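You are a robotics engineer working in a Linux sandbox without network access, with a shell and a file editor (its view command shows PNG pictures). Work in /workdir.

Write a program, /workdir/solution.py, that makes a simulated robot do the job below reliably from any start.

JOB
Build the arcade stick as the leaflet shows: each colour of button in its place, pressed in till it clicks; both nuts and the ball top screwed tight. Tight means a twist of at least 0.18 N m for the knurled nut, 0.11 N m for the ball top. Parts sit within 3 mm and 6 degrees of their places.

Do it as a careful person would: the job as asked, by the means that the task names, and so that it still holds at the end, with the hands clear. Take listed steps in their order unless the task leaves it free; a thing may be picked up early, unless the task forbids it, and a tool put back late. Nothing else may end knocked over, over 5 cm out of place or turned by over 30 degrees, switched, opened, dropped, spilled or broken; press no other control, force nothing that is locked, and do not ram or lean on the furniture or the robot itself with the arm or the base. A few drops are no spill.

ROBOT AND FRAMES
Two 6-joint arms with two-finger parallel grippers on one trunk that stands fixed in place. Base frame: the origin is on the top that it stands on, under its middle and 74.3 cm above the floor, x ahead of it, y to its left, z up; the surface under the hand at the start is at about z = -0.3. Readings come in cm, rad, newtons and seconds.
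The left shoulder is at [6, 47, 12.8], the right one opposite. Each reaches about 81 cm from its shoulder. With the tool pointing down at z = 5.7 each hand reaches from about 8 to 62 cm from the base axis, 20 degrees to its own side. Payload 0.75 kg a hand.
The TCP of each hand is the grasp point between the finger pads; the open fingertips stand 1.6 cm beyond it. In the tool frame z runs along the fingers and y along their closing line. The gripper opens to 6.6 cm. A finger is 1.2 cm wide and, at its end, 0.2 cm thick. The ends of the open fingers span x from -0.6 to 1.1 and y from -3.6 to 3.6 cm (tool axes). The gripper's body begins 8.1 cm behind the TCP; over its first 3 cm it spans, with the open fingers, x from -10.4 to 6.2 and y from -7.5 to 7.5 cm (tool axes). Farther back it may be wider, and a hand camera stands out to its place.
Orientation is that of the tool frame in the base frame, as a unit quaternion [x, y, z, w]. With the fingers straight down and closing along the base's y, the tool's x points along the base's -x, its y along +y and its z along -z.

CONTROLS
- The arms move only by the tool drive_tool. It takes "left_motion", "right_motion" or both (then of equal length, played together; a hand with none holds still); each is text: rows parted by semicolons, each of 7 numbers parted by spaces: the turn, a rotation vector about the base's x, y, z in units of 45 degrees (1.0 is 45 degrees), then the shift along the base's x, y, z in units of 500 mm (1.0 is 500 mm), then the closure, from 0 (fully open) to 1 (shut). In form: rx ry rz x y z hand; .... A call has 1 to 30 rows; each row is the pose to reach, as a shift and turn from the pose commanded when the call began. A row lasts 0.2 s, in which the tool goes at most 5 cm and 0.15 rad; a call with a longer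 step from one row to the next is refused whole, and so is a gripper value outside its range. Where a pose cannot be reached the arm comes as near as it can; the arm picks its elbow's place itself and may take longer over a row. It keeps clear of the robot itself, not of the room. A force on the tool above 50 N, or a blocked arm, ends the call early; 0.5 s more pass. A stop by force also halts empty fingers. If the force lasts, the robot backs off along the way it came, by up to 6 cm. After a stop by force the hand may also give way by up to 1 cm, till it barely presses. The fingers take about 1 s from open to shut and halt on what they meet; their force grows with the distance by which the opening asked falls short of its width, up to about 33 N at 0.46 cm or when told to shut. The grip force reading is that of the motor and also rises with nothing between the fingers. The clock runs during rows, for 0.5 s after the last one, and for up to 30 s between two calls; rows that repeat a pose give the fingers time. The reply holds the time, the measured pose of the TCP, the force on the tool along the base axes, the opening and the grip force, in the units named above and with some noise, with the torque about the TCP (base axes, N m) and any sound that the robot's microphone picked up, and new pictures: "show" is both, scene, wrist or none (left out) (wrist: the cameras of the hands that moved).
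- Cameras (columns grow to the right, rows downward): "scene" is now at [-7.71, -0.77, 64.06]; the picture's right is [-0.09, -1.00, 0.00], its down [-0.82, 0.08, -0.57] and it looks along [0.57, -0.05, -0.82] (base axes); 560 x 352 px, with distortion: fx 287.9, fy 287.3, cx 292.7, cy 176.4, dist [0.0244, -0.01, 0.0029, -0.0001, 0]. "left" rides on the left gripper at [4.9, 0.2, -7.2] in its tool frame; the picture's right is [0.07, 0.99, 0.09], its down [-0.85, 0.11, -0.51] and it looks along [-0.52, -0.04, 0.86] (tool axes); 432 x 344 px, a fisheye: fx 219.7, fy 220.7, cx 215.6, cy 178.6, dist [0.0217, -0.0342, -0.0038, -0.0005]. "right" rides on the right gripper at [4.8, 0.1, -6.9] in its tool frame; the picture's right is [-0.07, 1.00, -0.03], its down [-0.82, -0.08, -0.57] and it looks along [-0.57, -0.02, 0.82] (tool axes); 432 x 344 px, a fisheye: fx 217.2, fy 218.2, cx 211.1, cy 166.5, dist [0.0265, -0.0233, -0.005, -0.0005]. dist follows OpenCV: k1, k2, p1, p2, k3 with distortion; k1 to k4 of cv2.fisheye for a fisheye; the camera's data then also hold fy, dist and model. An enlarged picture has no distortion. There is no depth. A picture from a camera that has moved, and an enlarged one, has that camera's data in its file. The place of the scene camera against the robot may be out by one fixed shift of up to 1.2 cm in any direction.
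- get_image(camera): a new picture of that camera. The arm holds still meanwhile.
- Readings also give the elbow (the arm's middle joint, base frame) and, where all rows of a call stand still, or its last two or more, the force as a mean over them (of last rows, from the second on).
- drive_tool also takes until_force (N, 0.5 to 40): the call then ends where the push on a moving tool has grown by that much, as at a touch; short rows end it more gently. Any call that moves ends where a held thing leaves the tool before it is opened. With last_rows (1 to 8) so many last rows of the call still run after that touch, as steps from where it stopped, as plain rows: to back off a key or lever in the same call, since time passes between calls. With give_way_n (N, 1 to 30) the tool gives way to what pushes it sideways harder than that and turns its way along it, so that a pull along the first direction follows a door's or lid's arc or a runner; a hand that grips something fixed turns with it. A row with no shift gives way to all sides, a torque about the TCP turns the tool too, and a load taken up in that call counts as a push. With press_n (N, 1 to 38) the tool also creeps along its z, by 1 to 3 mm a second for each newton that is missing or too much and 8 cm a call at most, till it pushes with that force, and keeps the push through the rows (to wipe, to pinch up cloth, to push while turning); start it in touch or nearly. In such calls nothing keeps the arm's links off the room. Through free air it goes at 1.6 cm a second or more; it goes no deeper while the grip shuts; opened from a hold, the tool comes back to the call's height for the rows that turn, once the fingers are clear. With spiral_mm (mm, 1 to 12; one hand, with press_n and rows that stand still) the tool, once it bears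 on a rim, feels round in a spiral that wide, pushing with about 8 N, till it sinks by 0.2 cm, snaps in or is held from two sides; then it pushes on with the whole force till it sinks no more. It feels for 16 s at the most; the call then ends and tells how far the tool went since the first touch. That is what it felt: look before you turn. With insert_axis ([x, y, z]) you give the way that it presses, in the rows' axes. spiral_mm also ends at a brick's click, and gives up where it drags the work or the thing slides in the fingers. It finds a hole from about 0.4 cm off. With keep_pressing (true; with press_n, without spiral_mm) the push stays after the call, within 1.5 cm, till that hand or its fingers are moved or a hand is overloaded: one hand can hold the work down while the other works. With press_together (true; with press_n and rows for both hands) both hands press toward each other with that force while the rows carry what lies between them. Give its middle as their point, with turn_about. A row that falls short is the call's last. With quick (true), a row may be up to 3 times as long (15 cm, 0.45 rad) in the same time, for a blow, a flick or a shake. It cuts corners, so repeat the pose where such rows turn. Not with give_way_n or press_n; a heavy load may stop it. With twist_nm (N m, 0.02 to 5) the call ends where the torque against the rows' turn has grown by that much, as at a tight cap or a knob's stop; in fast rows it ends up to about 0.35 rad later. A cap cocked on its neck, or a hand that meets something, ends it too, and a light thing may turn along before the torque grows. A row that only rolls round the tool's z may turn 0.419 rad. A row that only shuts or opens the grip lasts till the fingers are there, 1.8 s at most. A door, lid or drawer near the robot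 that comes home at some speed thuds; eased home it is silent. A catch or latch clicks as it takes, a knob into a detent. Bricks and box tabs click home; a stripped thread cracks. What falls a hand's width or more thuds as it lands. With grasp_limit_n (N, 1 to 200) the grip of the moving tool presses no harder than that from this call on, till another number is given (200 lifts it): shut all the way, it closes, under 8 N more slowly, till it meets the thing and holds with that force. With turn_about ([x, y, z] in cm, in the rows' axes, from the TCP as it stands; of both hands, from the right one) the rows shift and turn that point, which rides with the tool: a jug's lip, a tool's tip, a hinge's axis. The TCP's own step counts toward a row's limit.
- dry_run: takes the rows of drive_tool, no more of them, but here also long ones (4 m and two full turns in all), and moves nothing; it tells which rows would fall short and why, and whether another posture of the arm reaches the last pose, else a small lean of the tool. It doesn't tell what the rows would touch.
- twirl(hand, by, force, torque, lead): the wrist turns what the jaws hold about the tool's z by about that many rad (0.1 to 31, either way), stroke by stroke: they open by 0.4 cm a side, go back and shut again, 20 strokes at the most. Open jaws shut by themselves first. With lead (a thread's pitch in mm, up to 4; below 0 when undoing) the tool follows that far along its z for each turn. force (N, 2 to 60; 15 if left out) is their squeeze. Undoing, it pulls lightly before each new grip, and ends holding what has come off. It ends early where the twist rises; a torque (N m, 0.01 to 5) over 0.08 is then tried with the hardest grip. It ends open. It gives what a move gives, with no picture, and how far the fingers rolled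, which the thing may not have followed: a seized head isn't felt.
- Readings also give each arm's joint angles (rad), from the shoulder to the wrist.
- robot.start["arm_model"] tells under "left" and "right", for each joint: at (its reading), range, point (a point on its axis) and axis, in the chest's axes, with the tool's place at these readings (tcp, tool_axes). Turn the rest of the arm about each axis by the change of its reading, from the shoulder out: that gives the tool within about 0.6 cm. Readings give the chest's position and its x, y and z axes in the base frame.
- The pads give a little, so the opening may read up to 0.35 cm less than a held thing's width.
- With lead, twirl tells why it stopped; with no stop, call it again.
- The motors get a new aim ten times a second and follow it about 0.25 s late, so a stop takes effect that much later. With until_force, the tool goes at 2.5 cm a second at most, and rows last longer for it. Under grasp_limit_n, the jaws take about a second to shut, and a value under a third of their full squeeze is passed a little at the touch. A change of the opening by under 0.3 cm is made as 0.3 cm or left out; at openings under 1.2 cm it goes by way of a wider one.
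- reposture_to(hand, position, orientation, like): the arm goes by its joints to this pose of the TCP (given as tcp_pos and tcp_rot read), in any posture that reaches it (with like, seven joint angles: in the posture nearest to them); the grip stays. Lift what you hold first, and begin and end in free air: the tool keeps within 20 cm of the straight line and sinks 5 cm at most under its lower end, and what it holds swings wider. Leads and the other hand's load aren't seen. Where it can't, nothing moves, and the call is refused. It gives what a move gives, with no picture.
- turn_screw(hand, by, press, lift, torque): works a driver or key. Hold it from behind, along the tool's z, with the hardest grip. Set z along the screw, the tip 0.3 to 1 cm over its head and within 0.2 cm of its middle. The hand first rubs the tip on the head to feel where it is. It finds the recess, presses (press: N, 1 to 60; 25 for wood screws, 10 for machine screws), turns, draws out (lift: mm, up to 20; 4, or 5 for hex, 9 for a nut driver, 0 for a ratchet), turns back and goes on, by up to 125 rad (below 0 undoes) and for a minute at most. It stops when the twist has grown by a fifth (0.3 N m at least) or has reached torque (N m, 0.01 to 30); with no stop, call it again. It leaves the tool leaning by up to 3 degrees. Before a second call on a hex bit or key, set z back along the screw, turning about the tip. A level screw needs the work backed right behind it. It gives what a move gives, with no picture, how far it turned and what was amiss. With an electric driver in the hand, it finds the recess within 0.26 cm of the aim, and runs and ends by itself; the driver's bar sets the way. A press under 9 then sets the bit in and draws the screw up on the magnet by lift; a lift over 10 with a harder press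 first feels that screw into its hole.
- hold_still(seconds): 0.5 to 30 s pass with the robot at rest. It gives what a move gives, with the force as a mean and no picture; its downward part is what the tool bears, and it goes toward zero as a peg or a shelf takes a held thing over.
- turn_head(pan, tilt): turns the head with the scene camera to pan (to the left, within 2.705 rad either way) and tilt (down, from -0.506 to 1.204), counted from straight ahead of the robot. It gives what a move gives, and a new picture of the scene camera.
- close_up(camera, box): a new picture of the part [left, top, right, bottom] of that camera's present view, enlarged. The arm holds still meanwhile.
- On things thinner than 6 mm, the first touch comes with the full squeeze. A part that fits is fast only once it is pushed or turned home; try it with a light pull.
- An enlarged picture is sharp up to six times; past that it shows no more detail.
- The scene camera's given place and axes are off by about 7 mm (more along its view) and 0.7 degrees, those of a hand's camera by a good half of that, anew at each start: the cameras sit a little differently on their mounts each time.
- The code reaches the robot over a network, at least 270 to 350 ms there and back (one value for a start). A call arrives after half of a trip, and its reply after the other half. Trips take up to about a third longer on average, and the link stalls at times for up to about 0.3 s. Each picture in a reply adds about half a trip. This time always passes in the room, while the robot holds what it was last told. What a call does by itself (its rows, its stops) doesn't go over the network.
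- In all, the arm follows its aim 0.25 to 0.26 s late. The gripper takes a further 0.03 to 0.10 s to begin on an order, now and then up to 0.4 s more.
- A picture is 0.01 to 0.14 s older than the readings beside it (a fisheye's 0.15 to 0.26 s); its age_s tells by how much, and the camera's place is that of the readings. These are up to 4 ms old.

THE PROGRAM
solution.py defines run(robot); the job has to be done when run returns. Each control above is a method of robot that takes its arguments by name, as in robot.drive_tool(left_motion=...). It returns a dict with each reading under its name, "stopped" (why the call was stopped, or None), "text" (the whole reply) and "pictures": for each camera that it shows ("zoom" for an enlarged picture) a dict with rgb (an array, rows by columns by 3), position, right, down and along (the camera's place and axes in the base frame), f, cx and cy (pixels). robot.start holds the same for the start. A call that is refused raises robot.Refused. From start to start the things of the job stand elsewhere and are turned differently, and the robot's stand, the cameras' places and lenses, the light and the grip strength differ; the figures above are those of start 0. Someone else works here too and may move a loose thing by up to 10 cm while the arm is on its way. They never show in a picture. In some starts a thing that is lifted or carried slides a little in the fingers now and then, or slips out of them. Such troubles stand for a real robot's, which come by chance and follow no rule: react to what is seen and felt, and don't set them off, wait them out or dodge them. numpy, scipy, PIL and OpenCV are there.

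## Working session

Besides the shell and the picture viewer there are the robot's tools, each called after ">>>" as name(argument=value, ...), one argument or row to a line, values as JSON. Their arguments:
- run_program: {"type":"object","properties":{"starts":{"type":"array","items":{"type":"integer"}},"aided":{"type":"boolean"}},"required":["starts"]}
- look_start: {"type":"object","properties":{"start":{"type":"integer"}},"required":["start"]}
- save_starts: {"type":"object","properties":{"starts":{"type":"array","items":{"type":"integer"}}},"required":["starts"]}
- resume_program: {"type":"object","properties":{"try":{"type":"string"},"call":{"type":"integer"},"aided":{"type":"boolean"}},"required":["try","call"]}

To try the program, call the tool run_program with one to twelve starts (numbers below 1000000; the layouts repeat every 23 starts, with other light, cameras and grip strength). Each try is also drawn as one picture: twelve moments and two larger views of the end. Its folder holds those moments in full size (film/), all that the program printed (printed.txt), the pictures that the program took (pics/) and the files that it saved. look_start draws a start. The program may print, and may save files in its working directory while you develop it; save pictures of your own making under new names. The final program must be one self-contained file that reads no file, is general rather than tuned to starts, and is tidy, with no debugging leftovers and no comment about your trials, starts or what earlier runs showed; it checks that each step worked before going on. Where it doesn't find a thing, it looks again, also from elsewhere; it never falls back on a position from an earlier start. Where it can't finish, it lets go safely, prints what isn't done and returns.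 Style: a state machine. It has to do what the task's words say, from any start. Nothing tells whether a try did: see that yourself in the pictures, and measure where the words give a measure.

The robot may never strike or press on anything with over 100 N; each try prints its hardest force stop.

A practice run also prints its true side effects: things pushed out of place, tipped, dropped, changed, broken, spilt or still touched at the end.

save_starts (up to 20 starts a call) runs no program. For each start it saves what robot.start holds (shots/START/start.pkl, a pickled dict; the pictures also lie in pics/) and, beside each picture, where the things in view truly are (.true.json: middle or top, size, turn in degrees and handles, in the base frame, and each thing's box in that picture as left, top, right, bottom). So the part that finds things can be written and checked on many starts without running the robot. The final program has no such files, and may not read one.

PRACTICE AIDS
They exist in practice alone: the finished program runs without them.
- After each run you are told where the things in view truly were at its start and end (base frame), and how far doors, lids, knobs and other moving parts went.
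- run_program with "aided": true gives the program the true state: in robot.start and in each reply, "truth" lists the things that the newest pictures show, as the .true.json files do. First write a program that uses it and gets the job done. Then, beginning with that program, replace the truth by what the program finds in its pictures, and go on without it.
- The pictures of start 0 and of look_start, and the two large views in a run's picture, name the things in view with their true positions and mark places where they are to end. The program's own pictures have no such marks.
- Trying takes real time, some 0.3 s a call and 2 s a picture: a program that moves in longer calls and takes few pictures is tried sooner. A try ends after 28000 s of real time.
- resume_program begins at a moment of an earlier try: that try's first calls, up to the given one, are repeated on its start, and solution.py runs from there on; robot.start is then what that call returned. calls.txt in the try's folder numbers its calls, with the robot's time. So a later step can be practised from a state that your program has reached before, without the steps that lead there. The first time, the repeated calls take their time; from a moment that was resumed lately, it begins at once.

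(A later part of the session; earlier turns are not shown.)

```bash
cd /workdir && cat src/26_kit.py src/30_kinematics.py src/32_arm.py src/33_head.py src/34_room.py
```

```text
# --------------------------------------------------------------------------
# The kit at its nominal size; the case's frame lies in the middle of its panel
# --------------------------------------------------------------------------

UPPER_ROW = [(-1.8, 0.8), (2.8, 2.0), (7.4, 2.0), (12.0, 1.2)]
SMALL_HOLES = [(7.4, 6.9), (12.0, 6.9)]
LARGE_HOLES = UPPER_ROW + [(x, y - 4.7) for x, y in UPPER_ROW]
WELL = (-10.0, -0.8)
STUDS = [(-10.0, 4.4), (-10.0, -6.0)]
CASE_HEIGHT = 5.2
STUD_HEIGHT = 1.8

PANEL = Shape(Prism((16.0, 9.5), 0, 0, corner=0.6, solid=False),
              Prism(2.59, 0, 0, corner=0.02, at=WELL, solid=False),
              Prism((5.0, 1.1), 0, 0, corner=0.02, at=(-0.5, 7.1), solid=False),
              *(Prism(1.57, 0, 0, at=at, solid=False, stripe=True) for at in SMALL_HOLES),
              *(Prism(1.87, 0, 0, at=at, solid=False, stripe=True) for at in LARGE_HOLES))
CASE_BODY = Shape(Prism((16.0, 9.5), -CASE_HEIGHT, 0, corner=0.6))
CASE_OPENINGS = Shape(Prism(2.59, -1, 0, corner=0.02, at=WELL),
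                      *(Prism(1.5, -1, 0, at=at) for at in SMALL_HOLES),
                      *(Prism(1.8, -1, 0, at=at) for at in LARGE_HOLES))


@dataclass(frozen=True, eq=False)
class Kind:
    """A sort of part. Its frame lies in the middle of its foot."""

    name: str
    shape: Shape
    paints: tuple
    width: float  # between the fingers that hold it
    tips: float  # height of their tips over its foot
    period: float = 0.0  # the turn after which it looks the same; 0 if it is round
    skews: tuple = (0.0,)  # turns against the part at which the fingers can take it


def button_shape(body):
    return Shape(Prism(body, 0.1, 2.0), Prism(body + 0.27, 2.0, 2.38), Prism(body - 0.15, 2.38, 2.95))


SMALL_BUTTON = Kind("small button", button_shape(1.12), ("orange", "blue"), 2.8, 1.3)
LARGE_BUTTON = Kind("large button", button_shape(1.42), ("red", "yellow", "green", "plain"), 3.4, 1.3)
STICK = Kind("joystick unit",
             Shape(Prism(2.54, 0, 2.48, corner=0.32), Prism(0.45, 2.48, 7.3), Prism(0.29, 7.3, 8.28)),
             ("plain",), 5.05, 1.3, math.pi / 2)
GATE = Kind("square gate", Shape(Prism(2.5, 0.03, 0.77, corner=0.32), Prism(0.75, 0, 0.78, corner=0.02, solid=False)),
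            ("yellow",), 5.0, 0.3, math.pi / 2)
PLATE = Kind("mounting plate",
             Shape(Prism((2.89, 6.68), 0.04, 0.46, corner=0.62), Prism(0.79, 0, 0.47, solid=False),
                   *(Prism(0.37, 0, 0.47, at=(0, y), solid=False) for y in (5.2, -5.2))),
             ("plain",), 5.8, -0.3, math.pi, (math.pi / 2,))
NUT = Kind("knurled nut", Shape(Prism(1.22, 0.4, 1.35), Prism(0.33, 0, 1.39, solid=False)), ("plain",), 2.45, 0.3)
WASHER = Kind("dust washer", Shape(Prism(1.89, 0, 0.3), Prism(0.5, 0, 0.3, solid=False)), ("red",), 3.75, -0.3)
SLEEVE = Kind("shaft sleeve", Shape(Prism(0.74, 0, 3.0), Prism(0.49, 0, 3.0, solid=False)), ("black",), 1.48, 1.0)
BALL = Kind("ball top", Shape(Sphere(1.72, 1.55)), ("red",), 3.44, 0.6)
BUTTONS = (SMALL_BUTTON, LARGE_BUTTON)
KINDS = (*BUTTONS, STICK, GATE, PLATE, NUT, WASHER, SLEEVE, BALL)

# The twists to apply, in N m, with a margin over those that the job asks for.
TWISTS = {NUT: 0.27, BALL: 0.18}

# Heights over the table at which a part's foot may lie: two parts come on a wooden rest.
LEVELS = {PLATE: (1.6, 0.0), WASHER: (1.4, 0.0)}

WELL_DEPTH = 3.4
SHAFT_TOP, SHAFT_SHOULDER = 8.3 - WELL_DEPTH, 7.3 - WELL_DEPTH


@dataclass(eq=False)
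class Step:
    """A part's place in the case. Heights are those of its foot over the panel."""

    kind: Kind
    paint: str
    place: tuple
    entry: float  # from here on the way leads straight down
    ledges: tuple  # here it can catch on the way
    home: float

    def __str__(self):
        paint = self.paint.replace("plain", "white") + " " if self.kind in BUTTONS else ""
        return f"{paint}{self.kind.name}"


def steps_for(paints):
    """The leaflet's steps in their order, given the paints of its ten buttons."""
    kinds = [SMALL_BUTTON] * len(SMALL_HOLES) + [LARGE_BUTTON] * len(LARGE_HOLES)
    return [*(Step(*button, 0.0, (0.0,), -2.0) for button in zip(kinds, paints, SMALL_HOLES + LARGE_HOLES)),
            Step(STICK, "plain", WELL, 0.0, (0.0,), -WELL_DEPTH),
            Step(GATE, "yellow", WELL, SHAFT_TOP, (0.0,), -0.85),
            Step(PLATE, "plain", WELL, SHAFT_TOP, (STUD_HEIGHT,), 0.0),
            *(Step(NUT, "plain", stud, STUD_HEIGHT, (STUD_HEIGHT,), 0.5) for stud in STUDS),
            Step(WASHER, "red", WELL, SHAFT_TOP, (SHAFT_TOP, SHAFT_SHOULDER), 0.5),
            Step(SLEEVE, "black", WELL, SHAFT_TOP, (SHAFT_TOP, SHAFT_SHOULDER), 0.8),
            Step(BALL, "red", WELL, SHAFT_TOP, (SHAFT_TOP,), SHAFT_SHOULDER)]
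# --------------------------------------------------------------------------
# Kinematics of one arm
# --------------------------------------------------------------------------

MOVING_JOINTS = [0, 1, 3, 4, 5, 6]
STRAIGHTEST_ELBOW = 0.3


class Kinematics:
    """The chain of an arm, from the model that the robot gives."""

    def __init__(self, model, chest):
        self.rest = np.array(model["at"])[MOVING_JOINTS]
        self.limits = np.array(model["range"])[MOVING_JOINTS]
        self.points = np.array(model["point"])[MOVING_JOINTS] + chest
        self.axes = unit(np.array(model["axis"])[MOVING_JOINTS])
        axes = Rotation.from_matrix(np.array(model["tool_axes"]).T).as_matrix()
        self.tool = pose(np.array(model["tcp"]) + chest, axes)
        self.shoulder = self.points[1]
        self.upper = length(self.points[2] - self.points[1])
        self.fore = length(self.points[4] - self.points[2])
        self.wrist = carry(inverse(self.tool), self.points[4])

    def chain(self, joints):
        """The tool's pose, and a point on each joint's axis with its direction."""
        frame, points, axes = np.eye(4), np.empty((6, 3)), np.empty((6, 3))
        for i, angle in enumerate(joints - self.rest):
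            points[i] = frame[:3, :3] @ self.points[i] + frame[:3, 3]
            axes[i] = frame[:3, :3] @ self.axes[i]
            rotation = turn(self.axes[i] * angle)
            frame = frame @ pose(self.points[i] - rotation @ self.points[i], rotation)
        return frame @ self.tool, points, axes

    def forward(self, joints):
        return self.chain(joints)[0]

    def jacobian(self, joints, point=None):
        """The tool's pose, and how the joints move the TCP or another point that rides with it."""
        tool, points, axes = self.chain(joints)
        return tool, np.hstack([np.cross(axes, (tool[:3, 3] if point is None else point) - points), axes]).T

    def solve(self, target, seed):
        """Joint angles near the seed that bring the tool to the target, or None."""
        joints = np.array(seed, float)
        for _ in range(40):
            tool, jacobian = self.jacobian(joints)
            miss = np.r_[target[:3, 3] - tool[:3, 3], turn_vector(target[:3, :3] @ tool[:3, :3].T)]
            if length(miss[:3]) < 1e-3 and length(miss[3:]) < 1e-4:
                return joints
            step = np.linalg.lstsq(jacobian, miss, rcond=1e-6)[0]
            joints += step / max(1.0, np.abs(step).max() / 0.4)
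            joints[2] = max(joints[2], 0.02)
        return None

    def reach(self, target):
        """Joint angles with the elbow up that reach the target within their limits, or None."""
        wrist = carry(target, self.wrist) - self.shoulder
        cosine = (wrist @ wrist - self.upper**2 - self.fore**2) / (2 * self.upper * self.fore)
        if not -0.97 < cosine < math.cos(STRAIGHTEST_ELBOW):
            return None
        elbow = math.acos(cosine)
        bearing = math.atan2(wrist[1], wrist[0])
        shoulder = math.atan2(length(wrist[:2]), wrist[2]) - elbow / 2
        roll = wrap(bearing - math.atan2(-target[0, 1], target[1, 1]))
        seed = [bearing * np.sign(self.axes[0, 2]), shoulder, elbow, 0.0, math.pi - shoulder - elbow,
                roll * np.sign(self.axes[5] @ self.tool[:3, 2])]
        joints = self.solve(target, seed)
        if joints is None or abs(joints[3]) > 1.2 or joints[4] < 0.3:
            return None
        inside = np.all((joints > self.limits[:, 0] + 0.12) & (joints < self.limits[:, 1] - 0.12))
        return joints if inside else None
# --------------------------------------------------------------------------
# Driving an arm whose joints stick and whose readings are offset
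# --------------------------------------------------------------------------

FULL_OPENING = 6.6
FINGERTIP = 1.6
ROW_SHIFT, ROW_TURN = 3.0, 0.1
SHOULDER, WRIST = 1, slice(3, 6)
JOINT_STIFFNESS = np.array([165.0, 180.0, 440.0, 68.0, 140.0, 30.0])


class Setback(Exception):
    """A step did not work out."""


class Stopped(Setback):
    """The robot ended a move early."""


class Link:
    """The robot and its newest readings."""

    def __init__(self, robot):
        self.robot = robot
        self.readings = dict(robot.start)
        self.clicks = 0

    def call(self, control, **arguments):
        try:
            reply = getattr(self.robot, control)(**arguments)
        except self.robot.Refused as refusal:
            raise Setback(f"{control} was refused: {refusal}") from refusal
        self.readings.update(reply)
        self.clicks += bool(re.search(r"heard.*(snap|click)", reply["text"]))
        return reply

    def close_up(self, camera, middle, half, size):
        """An enlarged picture about a pixel; the box is kept inside the camera's picture."""
        half = np.minimum(half, np.array(size) / 2)
        middle = np.clip(middle, half, np.array(size) - half)
        box = [int(round(edge)) for edge in (*(middle - half), *(middle + half))]
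        return View(self.call("close_up", camera=camera, box=box)["pictures"]["zoom"])


class Arm:
    """One arm. Poses and postures are true ones, unless they are named as told."""

    def __init__(self, link, side):
        self.link, self.side = link, side
        start = link.readings
        self.chain = Kinematics(start["arm_model"][side], start["chest position"])
        self.offsets, self.mount_error, self.slack = np.zeros((3, 6))
        self.closure = float(np.clip(1 - self.opening / FULL_OPENING, 0, 1))
        self.lens = View(start["pictures"][side])
        self.told_mount = inverse(self.told) @ self.lens.told

    def _read(self, name):
        return np.array(self.link.readings[f"{self.side}_{name}"], float)

    @property
    def told(self):
        return pose(self._read("tcp_pos"), Rotation.from_quat(self._read("tcp_rot")).as_matrix())

    @property
    def joints(self):
        coarse = self._read("joint angles")[MOVING_JOINTS]
        fine = self.chain.solve(self.told, coarse)
        return coarse if fine is None else fine

    @property
    def posture(self):
        return self.joints + self.offsets

    @property
    def tool(self):
        return self.chain.forward(self.posture)

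    @property
    def mount(self):
        return nudged(self.told_mount, self.mount_error)

    @property
    def opening(self):
        return float(self._read("gripper_width"))

    @property
    def force(self):
        return self._read("ft_force")

    def bearing(self, point):
        return math.atan2(point[1] - self.chain.shoulder[1], point[0] - self.chain.shoulder[0])

    def look(self, point=None, half_angle=0.55):
        """An enlarged picture of the hand's camera about a point, or about the fingertips."""
        point = carry(self.tool, Z * FINGERTIP) if point is None else point
        middle = self.lens.project_local(carry(inverse(self.tool @ self.mount), point))
        half = np.full(2, min(half_angle * self.lens.focal[0], self.lens.height / 2))
        return self.place(self.link.close_up(self.side, middle, half, (self.lens.width, self.lens.height)))

    def place(self, view):
        """Gives a picture of the hand's camera its true pose, and marks the fingers in it."""
        tool = self.tool
        view.pose = nudged(tool @ inverse(self.told) @ view.told, self.mount_error)
        for finger in Fingers(self.opening).both(Fingers.BODY):
            view.cover(carry(tool, finger))
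        return view

    def dead_band(self, posture):
        """How far each joint's aim must lead before the joint follows."""
        out = length((self.chain.forward(posture)[:3, 3] - self.chain.shoulder)[:2])
        return np.array([2.2, 6.5 + 0.265 * out, 8.0, 2.2, 3.0, 2.0]) * 1e-3

    def _aims(self, path):
        """Aims for told joint angles along a path, which lead each joint by its dead band."""
        headings, anchor = np.zeros_like(path), self.joints
        for row, joints in enumerate(path):
            moved = np.abs(joints - anchor) > 0.0012
            headings[row] = np.sign(joints - anchor) * moved
            anchor = np.where(moved, joints, anchor)
        for row in range(len(path) - 2, -1, -1):
            headings[row] = np.where(headings[row] == 0, headings[row + 1], headings[row])
        aims, slack = [], np.zeros(6)
        for joints, heading in zip(path, headings):
            slack = np.where(heading == 0, slack, heading * self.dead_band(joints))
            aims.append(joints + slack)
        return aims

    def _send(self, poses, **options):
        """Drives from the first of these commanded poses through the others."""
        route = [poses[0]]
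        for goal in poses[1:]:
            last = route[-1]
            step = step_between(last, goal)
            pieces = int(max(length(step[:3]) / 4.8, length(step[3:]) / 0.14)) + 1
            route += [blend(last, goal, (i + 1) / pieces) for i in range(pieces)]
        for first in range(0, len(route) - 1, 30):
            origin = route[first]
            rows = [(*(turn_vector(goal[:3, :3] @ origin[:3, :3].T) / (math.pi / 4)),
                     *((goal[:3, 3] - origin[:3, 3]) / 50), self.closure)
                    for goal in route[first + 1:first + 31]]
            motion = "; ".join(" ".join(f"{value:.6f}" for value in row) for row in rows)
            reply = self.link.call("drive_tool", **{f"{self.side}_motion": motion}, **options)
            if reply["stopped"]:
                self.slack = np.zeros(6)
                raise Stopped(f"a move was stopped: {reply['stopped']}")

    def _drive(self, aims, **options):
        self._send([self.chain.forward(aim) for aim in (self.joints + self.slack, *aims)], **options)
        self.slack = aims[-1] - self.joints

    def follow(self, path, touching=False, **options):
        """Moves through postures, one for each row. In free air, where it ends tells the slack anew."""
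        before = self.joints
        path = np.array(path) - self.offsets
        aims = self._aims(path)
        self._drive(aims, **options)
        if not touching:
            after = self.joints
            band = self.dead_band(after)
            self.slack = np.clip(aims[-1] - np.where(np.abs(after - before) > 0.006, path[-1], after), -band, band)

    def line(self, start, goal, step=ROW_SHIFT):
        """Postures that take the tool straight from a posture to a pose, and slow at the end."""
        origin = self.chain.forward(start)
        way = step_between(origin, goal)
        path = [start]
        for share in eased(max(length(way[:3]), length(way[3:]) * ROW_SHIFT / ROW_TURN), step):
            path.append(self.chain.solve(blend(origin, goal, share), path[-1]))
            if path[-1] is None:
                raise Setback("a straight move leaves the arm's reach")
        return path[1:]

    def swing(self, start, goal):
        """Postures that turn the joints evenly from one posture to another."""
        poses = [self.chain.forward(start + (goal - start) * share) for share in np.linspace(0, 1, 5)]
        steps = [step_between(a, b) for a, b in zip(poses, poses[1:])]
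        rows = int(sum(max(length(s[:3]) / ROW_SHIFT, length(s[3:]) / ROW_TURN) for s in steps) / 1.3) + 1
        return [start + (goal - start) * (row + 1) / rows for row in range(rows)]

    def move(self, goal, step=ROW_SHIFT, **options):
        return self.follow(self.line(self.posture, goal, step), **options)

    def sink(self, point, miss, dip, sway=0.0, touching=True):
        """Dips the shoulder alone, so that the tool bears lightly on what it meets.

        The wrist meanwhile makes up for a miss (x, y, yaw) of a point that rides with the tool,
        and sways that point about.
        """
        posture = self.posture
        jacobian = self.chain.jacobian(posture, point)[1][[0, 1, 5]]
        beats = np.arange(1, 19) * 2 * math.pi / 18 if sway else np.zeros(1)
        swaying = sway * np.c_[np.sin(3 * beats), 1.2 * np.sin(beats), 0.1 * np.sin(2 * beats)]
        shifts = np.vstack([swaying @ turn(Z * self.bearing(point)).T, np.zeros((3, 3))])
        path = np.tile(posture, (len(shifts), 1))
        path[:, WRIST] += np.linalg.solve(jacobian[:, WRIST], (shifts + miss - jacobian[:, SHOULDER] * dip / 2).T).T
        path[1:, SHOULDER] += dip
        self.follow(path, touching)

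    def push(self, point, force):
        """Bears straight down with a point of the tool that is in touch."""
        joints = self.joints
        lead = -self.chain.jacobian(self.posture, point)[1][2] / 100 * force / JOINT_STIFFNESS
        aim = joints + lead + np.sign(lead) * self.dead_band(joints) * (np.abs(lead) > 0.002)
        self._drive([*np.linspace(joints + self.slack, aim, 6)[1:], aim, aim])

    def open_to(self, opening):
        """Sets the opening that the fingers take up during the next move."""
        self.closure = float(np.clip(1 - opening / FULL_OPENING, 0, 1))

    def grip(self, opening):
        self.open_to(opening)
        self._send([np.eye(4)] * 3)

    def twirl(self, **arguments):
        reply = self.link.call("twirl", hand=self.side, **arguments)
        self.open_to(self.opening)
        self.slack = np.zeros(6)
        return reply["text"]


def eased(distance, step):
    """Shares of a way, row by row, with ever shorter steps toward its end."""
    left, stride = [0.0, 0.0], min(0.04, step)
    while left[-1] + stride < distance:
        left.append(left[-1] + stride)
        stride = min(2.4 * stride, step)
    return 1 - np.array(left[::-1]) / max(distance, 1e-9)
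class Head:
    """The head with the scene camera."""

    def __init__(self, link):
        self.link = link
        self.whole = View(link.readings["pictures"]["scene"])
        self.shift, self.twist = np.zeros(3), np.eye(3)

    def place(self, view):
        view.pose = pose(view.told[:3, 3] + self.shift, view.told[:3, :3] @ self.twist)
        return view

    def correct(self, view, true_pose):
        """Learns the camera's error from a picture whose true pose is known."""
        self.shift, self.twist = true_pose[:3, 3] - view.told[:3, 3], view.told[:3, :3].T @ true_pose[:3, :3]
        self.place(self.whole)

    def turn(self, pan, tilt):
        self.whole = self.place(View(self.link.call("turn_head", pan=pan, tilt=tilt)["pictures"]["scene"]))
        return self.whole

    def zoom(self, pixels, margin=1.0):
        """An enlarged picture that holds these pixels."""
        size = np.array([self.whole.width, self.whole.height])
        low, high = pixels.min(0), pixels.max(0)
        return self.place(self.link.close_up("scene", (low + high) / 2,
                                             size * max(*((high - low) / size * margin), 1 / 7) / 2, size))

    def look(self, points):
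        """An enlarged picture that holds these points; the head turns to them if it has to."""
        if not self.whole.shows(self.whole.project(points), margin=10).all():
            way = points.mean(0) - self.whole.eye
            self.turn(float(np.clip(math.atan2(way[1], way[0] + 15), -1.2, 1.2)),
                      float(np.clip(math.atan2(-way[2], length(way[:2])), 0.3, 1.2)))
        return self.zoom(self.whole.project(points))
# --------------------------------------------------------------------------
# Keeping clear of things
# --------------------------------------------------------------------------


def grid(xs, ys, zs, radius):
    return np.array([(*point, radius) for point in itertools.product(xs, ys, zs)], float)


# Balls (x, y, z, radius) in the tool frame: the rail, the body, the bracket and the camera.
HAND = np.vstack([grid((-1.0, 2.0), (-6.2, -3.1, 0, 3.1, 6.2), (-9.4,), 1.6),
                  grid((0.3,), (0,), (-12.5, -16.0, -20.0), 3.8),
                  grid((-8.6,), (-1, 1), (-11.5, -13.5), 2.4),
                  grid((-5.0,), (0,), (-13.5,), 2.4),
                  grid((5.4,), (0,), (-7.8,), 1.4)])
TRUNK = [(Shape(Prism(5.4, -1.0, 3.5)), np.eye(4)),
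         (Shape(Prism((2.2, 1.7), 0.0, 45.0, corner=0.5)), pose(rotation=turn(-0.2 * Y)))]
ARM_BASE = Shape(Prism(10.0, -1.0, 1.0), Prism(7.5, -1.0, 8.5), Prism(6.0, 0.0, 17.0))


def finger_balls(opening):
    """Points all over the two fingers, as balls without size."""
    tip, root, back = Fingers.BODY.reshape(3, 4, 3)
    layers = np.array([tip + (root - tip) * share for share in (0, 0.15, 0.3, 0.5, 0.75, 1)] + [back])
    points = np.vstack([*layers, (layers[:, 2] + layers[:, 3]) / 2])
    points = np.vstack(Fingers(opening).both(points))
    return np.c_[points, np.zeros(len(points))]


def arm_balls(arm, posture, load):
    """Balls that make up the forearm, the hand, and the load that rides with the tool."""
    tool, joints, _ = arm.chain.chain(posture)
    hand = np.vstack([HAND, load])
    forearm = np.linspace(joints[2], joints[4], 7)[:-1]
    return np.vstack([carry(tool, hand[:, :3]), forearm]), np.r_[hand[:, 3], np.full(6, 3.2)]


def clearance(balls, obstacles):
    """The least gap between balls and obstacles, which are pairs of a shape and its pose."""
    points, radii = balls
    least = 5.0
    for shape, frame in obstacles:
        local = carry(inverse(frame), points)
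        near = (np.linalg.norm(local[:, :2], axis=1) - radii < shape.radius + least) \
            & (local[:, 2] - radii < shape.height + least)
        if near.any():
            least = min(least, float((shape.distance(local[near]) - radii[near]).min()))
    return least
```

```bash
cd /workdir && cat src/50_bench.py src/52_planning.py src/60_moves.py src/40_calibration.py
```

```text
# --------------------------------------------------------------------------
# What is known about the things on the table
# --------------------------------------------------------------------------

TABLE_TOP = Shape(Prism(200.0, -5.0, 0.0))


class Bench:
    """The case, the leaflet and the parts, as they were last seen."""

    def __init__(self, arms, case, scale):
        self.case, self.scale = case, scale
        self.table = case[2, 3] - CASE_HEIGHT * scale
        self.panel, self.body = PANEL.scaled(scale), CASE_BODY.scaled(scale)
        self.studs = Shape(*(Prism(0.3, 0, STUD_HEIGHT, at=stud) for stud in STUDS)).scaled(scale)
        self.shapes = {kind: kind.shape.scaled(scale) for kind in KINDS}
        self.fixtures = TRUNK + [(ARM_BASE, pose(arm.chain.shoulder * [1, 1, 0])) for arm in arms]
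        self.loose = []
        self.fitted = {}

    def seat(self, step, height=None):
        """The pose of a step's part when it is home, or at another height over the panel."""
        return self.case @ pose(np.r_[step.place, step.home if height is None else height] * self.scale)

    def fitted_parts(self, except_at=None):
        return [(self.shapes[step.kind], self.case @ frame) for step, frame in self.fitted.items()
                if step.place != except_at]

    def obstacles(self, part=None, step=None):
        """All that is in a hand's way, but for the part that it takes and the seat that it fills."""
        things = [(other.shape, other.frame) for other in self.loose if other is not part]
        things += self.fixtures + [(TABLE_TOP, pose(Z * (self.table - 1.5)))]
        if step is None:
            return things + self.fitted_parts() + [(self.body, self.case), (self.studs, self.case)]
        return things + self.fitted_parts(step.place) + [(self.body, shifted(self.case, -1.5 * Z))]

    def find(self, view, spots, reach):
        """The loose parts that a picture shows near some spots."""
        cover_all(view, self.fixtures + self.fitted_parts() + [(self.studs, self.case)])
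        view.cover(carry(self.case, self.body.pieces[0].ring(0)))
        spots = np.c_[np.array(spots)[:, :2], np.full(len(spots), self.table)]
        parts = find_parts(view, self.shapes, self.table, self.scale, spots, reach)
        solid = self.fixtures + [(self.body, self.case)]
        return distinct(part for part in parts
                        if clearance((part.middle[None], np.array([part.shape.core])), solid) > -0.8)

    def knows(self, part):
        return any((known.kind, known.paint) == (part.kind, part.paint) and length(known.spot - part.spot) < 1.0
                   for known in self.loose)

    def note(self, parts):
        self.loose = distinct(self.loose + [part for part in parts if part.merit > 0.45])

    def sight_part(self, view, part, frame):
        """A loose part as a picture shows it near a pose, or None."""
        cover_all(view, self.fixtures)
        view.cover(carry(self.case, self.body.pieces[0].ring(0)))
        fit = track(view, part.shape, frame, lying_doubt(part.kind, 1.5, 0.3), 2.0)
        seen = judge(view, paint_map(view), part.kind, part.shape, fit.frame)
        return seen if seen.merit > 0.4 and seen.paint == part.paint else None

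    def sight_case(self, view, covers=(), reach=0.8):
        """Brings the case's pose in line with a picture of a hand's camera."""
        clear = view.clear.copy()
        cover_all(view, self.fitted_parts() + list(covers))
        fit = track(view, self.panel, self.case, (0.5, 0.5, 0.3, 0.005, 0.005, 0.02), reach,
                    anchor=carry(inverse(self.case), view.on_level(view.centre, self.case[2, 3])))
        if fit.support < 0.55:
            fit = search_case(view, self.panel, self.case, 4.0)
        view.clear = clear
        if fit.support < 0.55 or fit.count < 60:
            raise Setback("the case is not where it was")
        self.case = fit.frame
        return fit


def cover_all(view, things):
    for shape, frame in things:
        for piece in shape.solids:
            view.cover(carry(frame, piece.hull()))
# --------------------------------------------------------------------------
# Planning grips and routes
# --------------------------------------------------------------------------

LEANS = (0.0, 0.08, 0.16, -0.16, 0.26, 0.38, -0.38, 0.52)
LEAN_COST = 8.0
GRIP_DEPTH = 0.8
LONGEST_REACH = 70.0


@dataclass
class Carry:
    """A plan to take a part from one pose to another; hold is the tool's pose in the part's frame."""

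    cost: float
    arm: Arm
    part: Part
    hold: np.ndarray
    source: np.ndarray
    target: np.ndarray
    step: Step = None


def hold_for(kind, scale, lean, skew=0.0):
    """The tool's pose in the frame of a part that it holds, leaning about the fingers' closing line."""
    rotation = turn(Z * skew) @ turn(-Y * lean) @ DOWN
    height = kind.tips * scale + GRIP_DEPTH * math.cos(lean) + 0.6 * abs(math.sin(lean))
    return pose(Z * height - rotation @ Z * (FINGERTIP - GRIP_DEPTH), rotation)


def stance_cost(arm, tool, lift, fingers, obstacles):
    """How awkward it is to bring the tool down to a pose from some way above it."""
    high = arm.chain.reach(shifted(tool, Z * lift))
    low = None if high is None else arm.chain.reach(tool)
    if low is None:
        return math.inf
    room = min(clearance(arm_balls(arm, posture, fingers), obstacles) for posture in (low, (low + high) / 2))
    if room < 0.1:
        return math.inf
    return 2.0 * max(1.5 - room, 0) ** 2 + 4.0 * max(0.6 - high[2], 0) + 0.15 * low[5] ** 2


def best_stance(arm, kind, frame, hold, lift, opening, obstacles):
    """The cost and the pose of the handiest among a part's poses that look the same."""
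    fingers = finger_balls(min(opening, FULL_OPENING))
    frames = [nudged(frame, (0, 0, 0, 0, 0, yaw)) for yaw in np.arange(0, 6.28, kind.period or math.pi / 8)]
    return min(((stance_cost(arm, turned @ hold, lift, fingers, obstacles), turned) for turned in frames),
               key=lambda stance: stance[0])


def hover_lift(part, scale):
    """How far over its grip on a part the hand stops to look at it."""
    return part.shape.height - part.kind.tips * scale + 2.2


def plan_carry(bench, arm, part, target, step=None, source=None):
    """The best way for one arm to take a part to its seat, or to a pose on the table, or None."""
    kind, best = part.kind, None
    source = part.frame if source is None else source
    if max(length((frame[:3, 3] - arm.chain.shoulder)[:2]) for frame in (source, target)) > LONGEST_REACH:
        return None
    width = kind.width * bench.scale
    drop = 2.0 if step is None else (step.entry - lowest_held(step)) * bench.scale + 1.2
    at_source, at_target = bench.obstacles(part), bench.obstacles(part, step)
    for lean, skew in itertools.product(LEANS, kind.skews):
        cost = LEAN_COST * abs(lean) + abs(skew)
        if best and cost > best.cost:
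            continue
        hold = hold_for(kind, bench.scale, lean, skew)
        put_cost, put = best_stance(arm, kind, target, hold, drop, width + 0.8, at_target)
        if put_cost == math.inf:
            continue
        take_cost, take = best_stance(arm, kind, source, hold, hover_lift(part, bench.scale), width + 1.4, at_source)
        cost += put_cost + take_cost
        if cost < (best.cost if best else math.inf):
            best = Carry(cost, arm, part, hold, take, put, step)
    return best


def lowest_held(step):
    """The least height of a part's foot over the panel at which the fingers still have room."""
    floor = 0.5 if step.home > 0.4 else 0.0
    return max(step.home, floor - step.kind.tips + 0.1)


def plan_fitting(bench, arms, part, step, source=None):
    target = bench.seat(step, lowest_held(step))
    return cheapest(plan_carry(bench, arm, part, target, step, source) for arm in arms)


def free_spots(bench, part, near):
    """Poses on the table with room all round for a part, the nearest to a point first."""
    obstacles = [thing for thing in bench.obstacles(part) if thing[0] is not TABLE_TOP]
    spots = grid(np.arange(6.0, 50, 3), np.arange(-36.0, 37, 3), (bench.table,), 0)[:, :3]
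    room = np.array([clearance((spot[None] + Z, np.array([part.shape.radius])), obstacles) for spot in spots])
    costs = np.linalg.norm((spots - near)[:, :2], axis=1) - 4 * room
    return [upright(spots[i]) for i in np.argsort(costs) if room[i] > 1.5]


def plan_hand_over(bench, arms, part, step):
    """A way for one arm to put a part where the other can take it on to its seat, or None."""
    for spot in free_spots(bench, part, 18 * X)[:24:3]:
        for giver, taker in (arms, arms[::-1]):
            for yaw in np.arange(0, part.kind.period or 0.1, math.pi / 4):
                target = nudged(spot, (0, 0, 0, 0, 0, yaw))
                plan = plan_carry(bench, giver, part, target)
                if plan and plan_fitting(bench, [taker], part, step, source=target):
                    return plan
    return None


def plan_setting_down(bench, arm, part):
    """A way to put a part that is in the hand on the table, or None."""
    for spot in free_spots(bench, part, arm.tool[:3, 3])[:60:2]:
        plan = plan_carry(bench, arm, part, spot, source=spot)
        if plan:
            return plan
    return None


def cheapest(plans):
    return min(filter(None, plans), key=lambda plan: plan.cost, default=None)


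def raised(arm, posture, height, drawn_in):
    """The tool's pose at a height over a posture, as far out as the arm easily reaches there."""
    tool = arm.chain.forward(posture)
    inward = (arm.chain.shoulder - tool[:3, 3]) * [1, 1, 0]
    for back in np.arange(min(drawn_in, max(length(inward) - 28, 0)), 30):
        goal = shifted(tool, Z * max(height - tool[2, 3], 0) + unit(inward) * back)
        joints = arm.chain.solve(goal, posture)
        if joints is not None and joints[2] >= min(posture[2], 0.5) - 0.01:
            return goal
    raise Setback("the hand cannot be raised")


def route(arm, goal, load, obstacles):
    """Postures that take the tool up, over all obstacles, and down to a pose."""
    start, end = arm.posture, arm.chain.reach(goal)
    if end is None:
        raise Setback("a pose is out of reach")

    def room(postures):
        return min(clearance(arm_balls(arm, posture, load), obstacles) for posture in postures)

    best = (-math.inf, None)
    for height, drawn_in in ((7, 0), (10, 0), (13, 0), (17, 0), (21, 0), (21, 10), (27, 20)):
        up = arm.line(start, raised(arm, start, height, drawn_in))
        over = arm.chain.solve(raised(arm, end, height, drawn_in), end)
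        across = arm.swing(up[-1], over) + [over]
        down = arm.line(over, goal)
        margin = min(room(across) - 2.2, room(up) - min(room([start]), 1.0) + 0.3,
                     room(down) - min(room([end]), 1.0) + 0.3)
        best = max(best, (margin, up + across + down), key=lambda option: option[0])
        if margin > 0:
            break
    if best[0] < -1.2:
        raise Setback("there is no free way for the hand")
    return best[1]
# --------------------------------------------------------------------------
# Moves of a hand
# --------------------------------------------------------------------------


def travel(arm, goal, obstacles, load=()):
    """Takes the hand through free air to a pose; load is the balls that make up what it holds."""
    arm.follow(route(arm, goal, np.vstack([finger_balls(arm.opening), *load]), obstacles))


def park(arm, obstacles):
    """Takes the hand out of the way of the other hand and of the head's camera."""
    goal = pose([30.0, 1.25 * arm.chain.shoulder[1], 27.0], DOWN)
    if length(step_between(arm.tool, goal)[:3]) > 6:
        travel(arm, goal, obstacles)


def rise(arm, height):
    """Lifts the TCP to a height, however deep its last command lay."""
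    goal = raised(arm, arm.posture, height, 0)
    for _ in range(4):
        if arm.tool[2, 3] > height - 0.4:
            return
        arm.move(goal, 1.5)
    raise Setback("the hand does not come up")


def settle(arm, goal, aside, height, tries=5):
    """Repeats a move until the tool rests near enough to a pose, and tells whether it does."""
    for _ in range(tries):
        arm.move(goal, 1.2)
        miss = arm.tool[:3, 3] - goal[:3, 3]
        if miss[2] > 0.7:
            raise Setback("something is in the hand's way")
        if length(miss[:2]) < aside and abs(miss[2]) < height:
            return True
    return False


def viewpoint(arm, target, back, aside, height, roll, obstacles):
    """A pose from which the hand's camera sees a point, as near as can be to the one described."""
    foot, bearing = arm.chain.shoulder * [1, 1, 0], arm.bearing(target)
    distance = length((target - foot)[:2]) - back
    for nearer in range(0, 24, 2):
        tool = pose(foot + turn(Z * bearing) @ [distance - nearer, aside, height], turn(Z * (bearing + roll)) @ DOWN)
        lean = turn_vector(turn_between(tool[:3, :3] @ [-0.4, 0, 0.92], target - carry(tool, arm.mount[:3, 3])))
        tool = pose(tool[:3, 3], turn(lean * 0.55 / max(length(lean), 0.55)) @ tool[:3, :3])
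        posture = arm.chain.reach(tool)
        if posture is not None and posture[2] > 0.6 \
                and clearance(arm_balls(arm, posture, finger_balls(FULL_OPENING)), obstacles) > 3:
            return tool
    return None
# --------------------------------------------------------------------------
# Calibration: joint offsets, camera mounts, and the case's pose and size
# --------------------------------------------------------------------------

OFFSET_DOUBT = np.radians([1.8, 1.2, 1.6, 3.5, 2.2, 3.0])
MOUNT_DOUBT = np.array([0.35, 0.35, 0.5, 0.007, 0.007, 0.007])
ARM_PLAY = np.array([0.05, 0.05, 0.05, 0.0025, 0.0025, 0.0025])
FINGER_PLAY = np.array([0.01, 0.01, 0.02, 0.001, 0.001, 0.001])


def camera_weight(seen, information, play):
    """Weights for errors of a camera's pose, from the fit of a thing that it sees at this pose."""
    rotation, position = seen[:3, :3], seen[:3, 3]
    adjoint = np.block([[rotation, np.cross(position, rotation.T).T], [np.zeros((3, 3)), rotation]])
    doubt = 4 * adjoint @ np.linalg.inv(information + np.eye(6)) @ adjoint.T + np.diag(play**2)
    return np.linalg.cholesky(np.linalg.inv(doubt)).T


class Calibration:
    """Makes the hands' sightings of the case, and of their own fingers, agree."""

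    def __init__(self, arms, case, scale):
        self.arms, self.case, self.scale = arms, case, scale
        self.guess = np.r_[case[:3, 3], yaw_of(case), scale]
        self.values = np.r_[np.zeros(12 * len(arms)), self.guess]
        self.case_sightings, self.finger_sightings = [], []

    def sight_case(self, arm, view):
        """Learns from a picture of the case, and tells whether the case was found in it."""
        fit = search_case(view, PANEL.scaled(self.scale), self.case, 4.0)
        if fit.support < 0.55:
            return False
        seen = inverse(view.pose) @ fit.frame
        weight = camera_weight(seen, fit.information, ARM_PLAY)
        nominal = pose(seen[:3, 3] / self.scale, seen)
        self.case_sightings.append((arm, arm.joints, inverse(arm.told) @ view.told, nominal, weight))
        self._solve()
        return True

    def sight_fingers(self, arm):
        """Learns how a camera sits on its hand from a picture of the fingers."""
        view = arm.look(half_angle=0.52)
        view.clear[:] = 1
        starts = [shifted(arm.tool, view.pose[:3, 2] * farther) for farther in (-0.6, -0.3, 0, 0.3, 0.6)]
        fit = max((track(view, Fingers(arm.opening), start, (0.5, 0.5, 0.5, 0.007, 0.007, 0.007), 0.8, False, Z)
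                   for start in starts), key=lambda fit: fit.support)
        seen = inverse(view.pose) @ fit.frame
        weight = camera_weight(seen, fit.information, FINGER_PLAY)
        self.finger_sightings.append((arm, inverse(arm.told) @ view.told, inverse(seen), weight))
        self._solve()

    def _misfits(self, values):
        errors = dict(zip(self.arms, values[:-5].reshape(-1, 2, 6)))
        case, scale = upright(values[-5:-2], values[-2]), values[-1]
        misfits = [(values[-5:] - self.guess) / [1.5, 1.5, 1.0, 0.03, 0.04]]
        for offsets, mount_error in errors.values():
            misfits += [offsets / OFFSET_DOUBT, mount_error / MOUNT_DOUBT]
        for arm, mount, camera, weight in self.finger_sightings:
            misfits.append(weight @ step_between(camera, nudged(mount, errors[arm][1])))
        for arm, joints, mount, nominal, weight in self.case_sightings:
            offsets, mount_error = errors[arm]
            by_arm = nudged(arm.chain.forward(joints + offsets) @ mount, mount_error)
            by_sight = case @ inverse(pose(nominal[:3, 3] * scale, nominal))
            misfits.append(weight @ step_between(by_sight, by_arm))
        return np.concatenate(misfits)

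    def _solve(self):
        self.values = least_squares(self._misfits, self.values, x_scale="jac", loss="soft_l1",
                                    f_scale=3.0, max_nfev=25).x
        for arm, (offsets, mount_error) in zip(self.arms, self.values[:-5].reshape(-1, 2, 6)):
            arm.offsets, arm.mount_error = offsets, mount_error
        self.case, self.scale = upright(self.values[-5:-2], self.values[-2]), self.values[-1]
```

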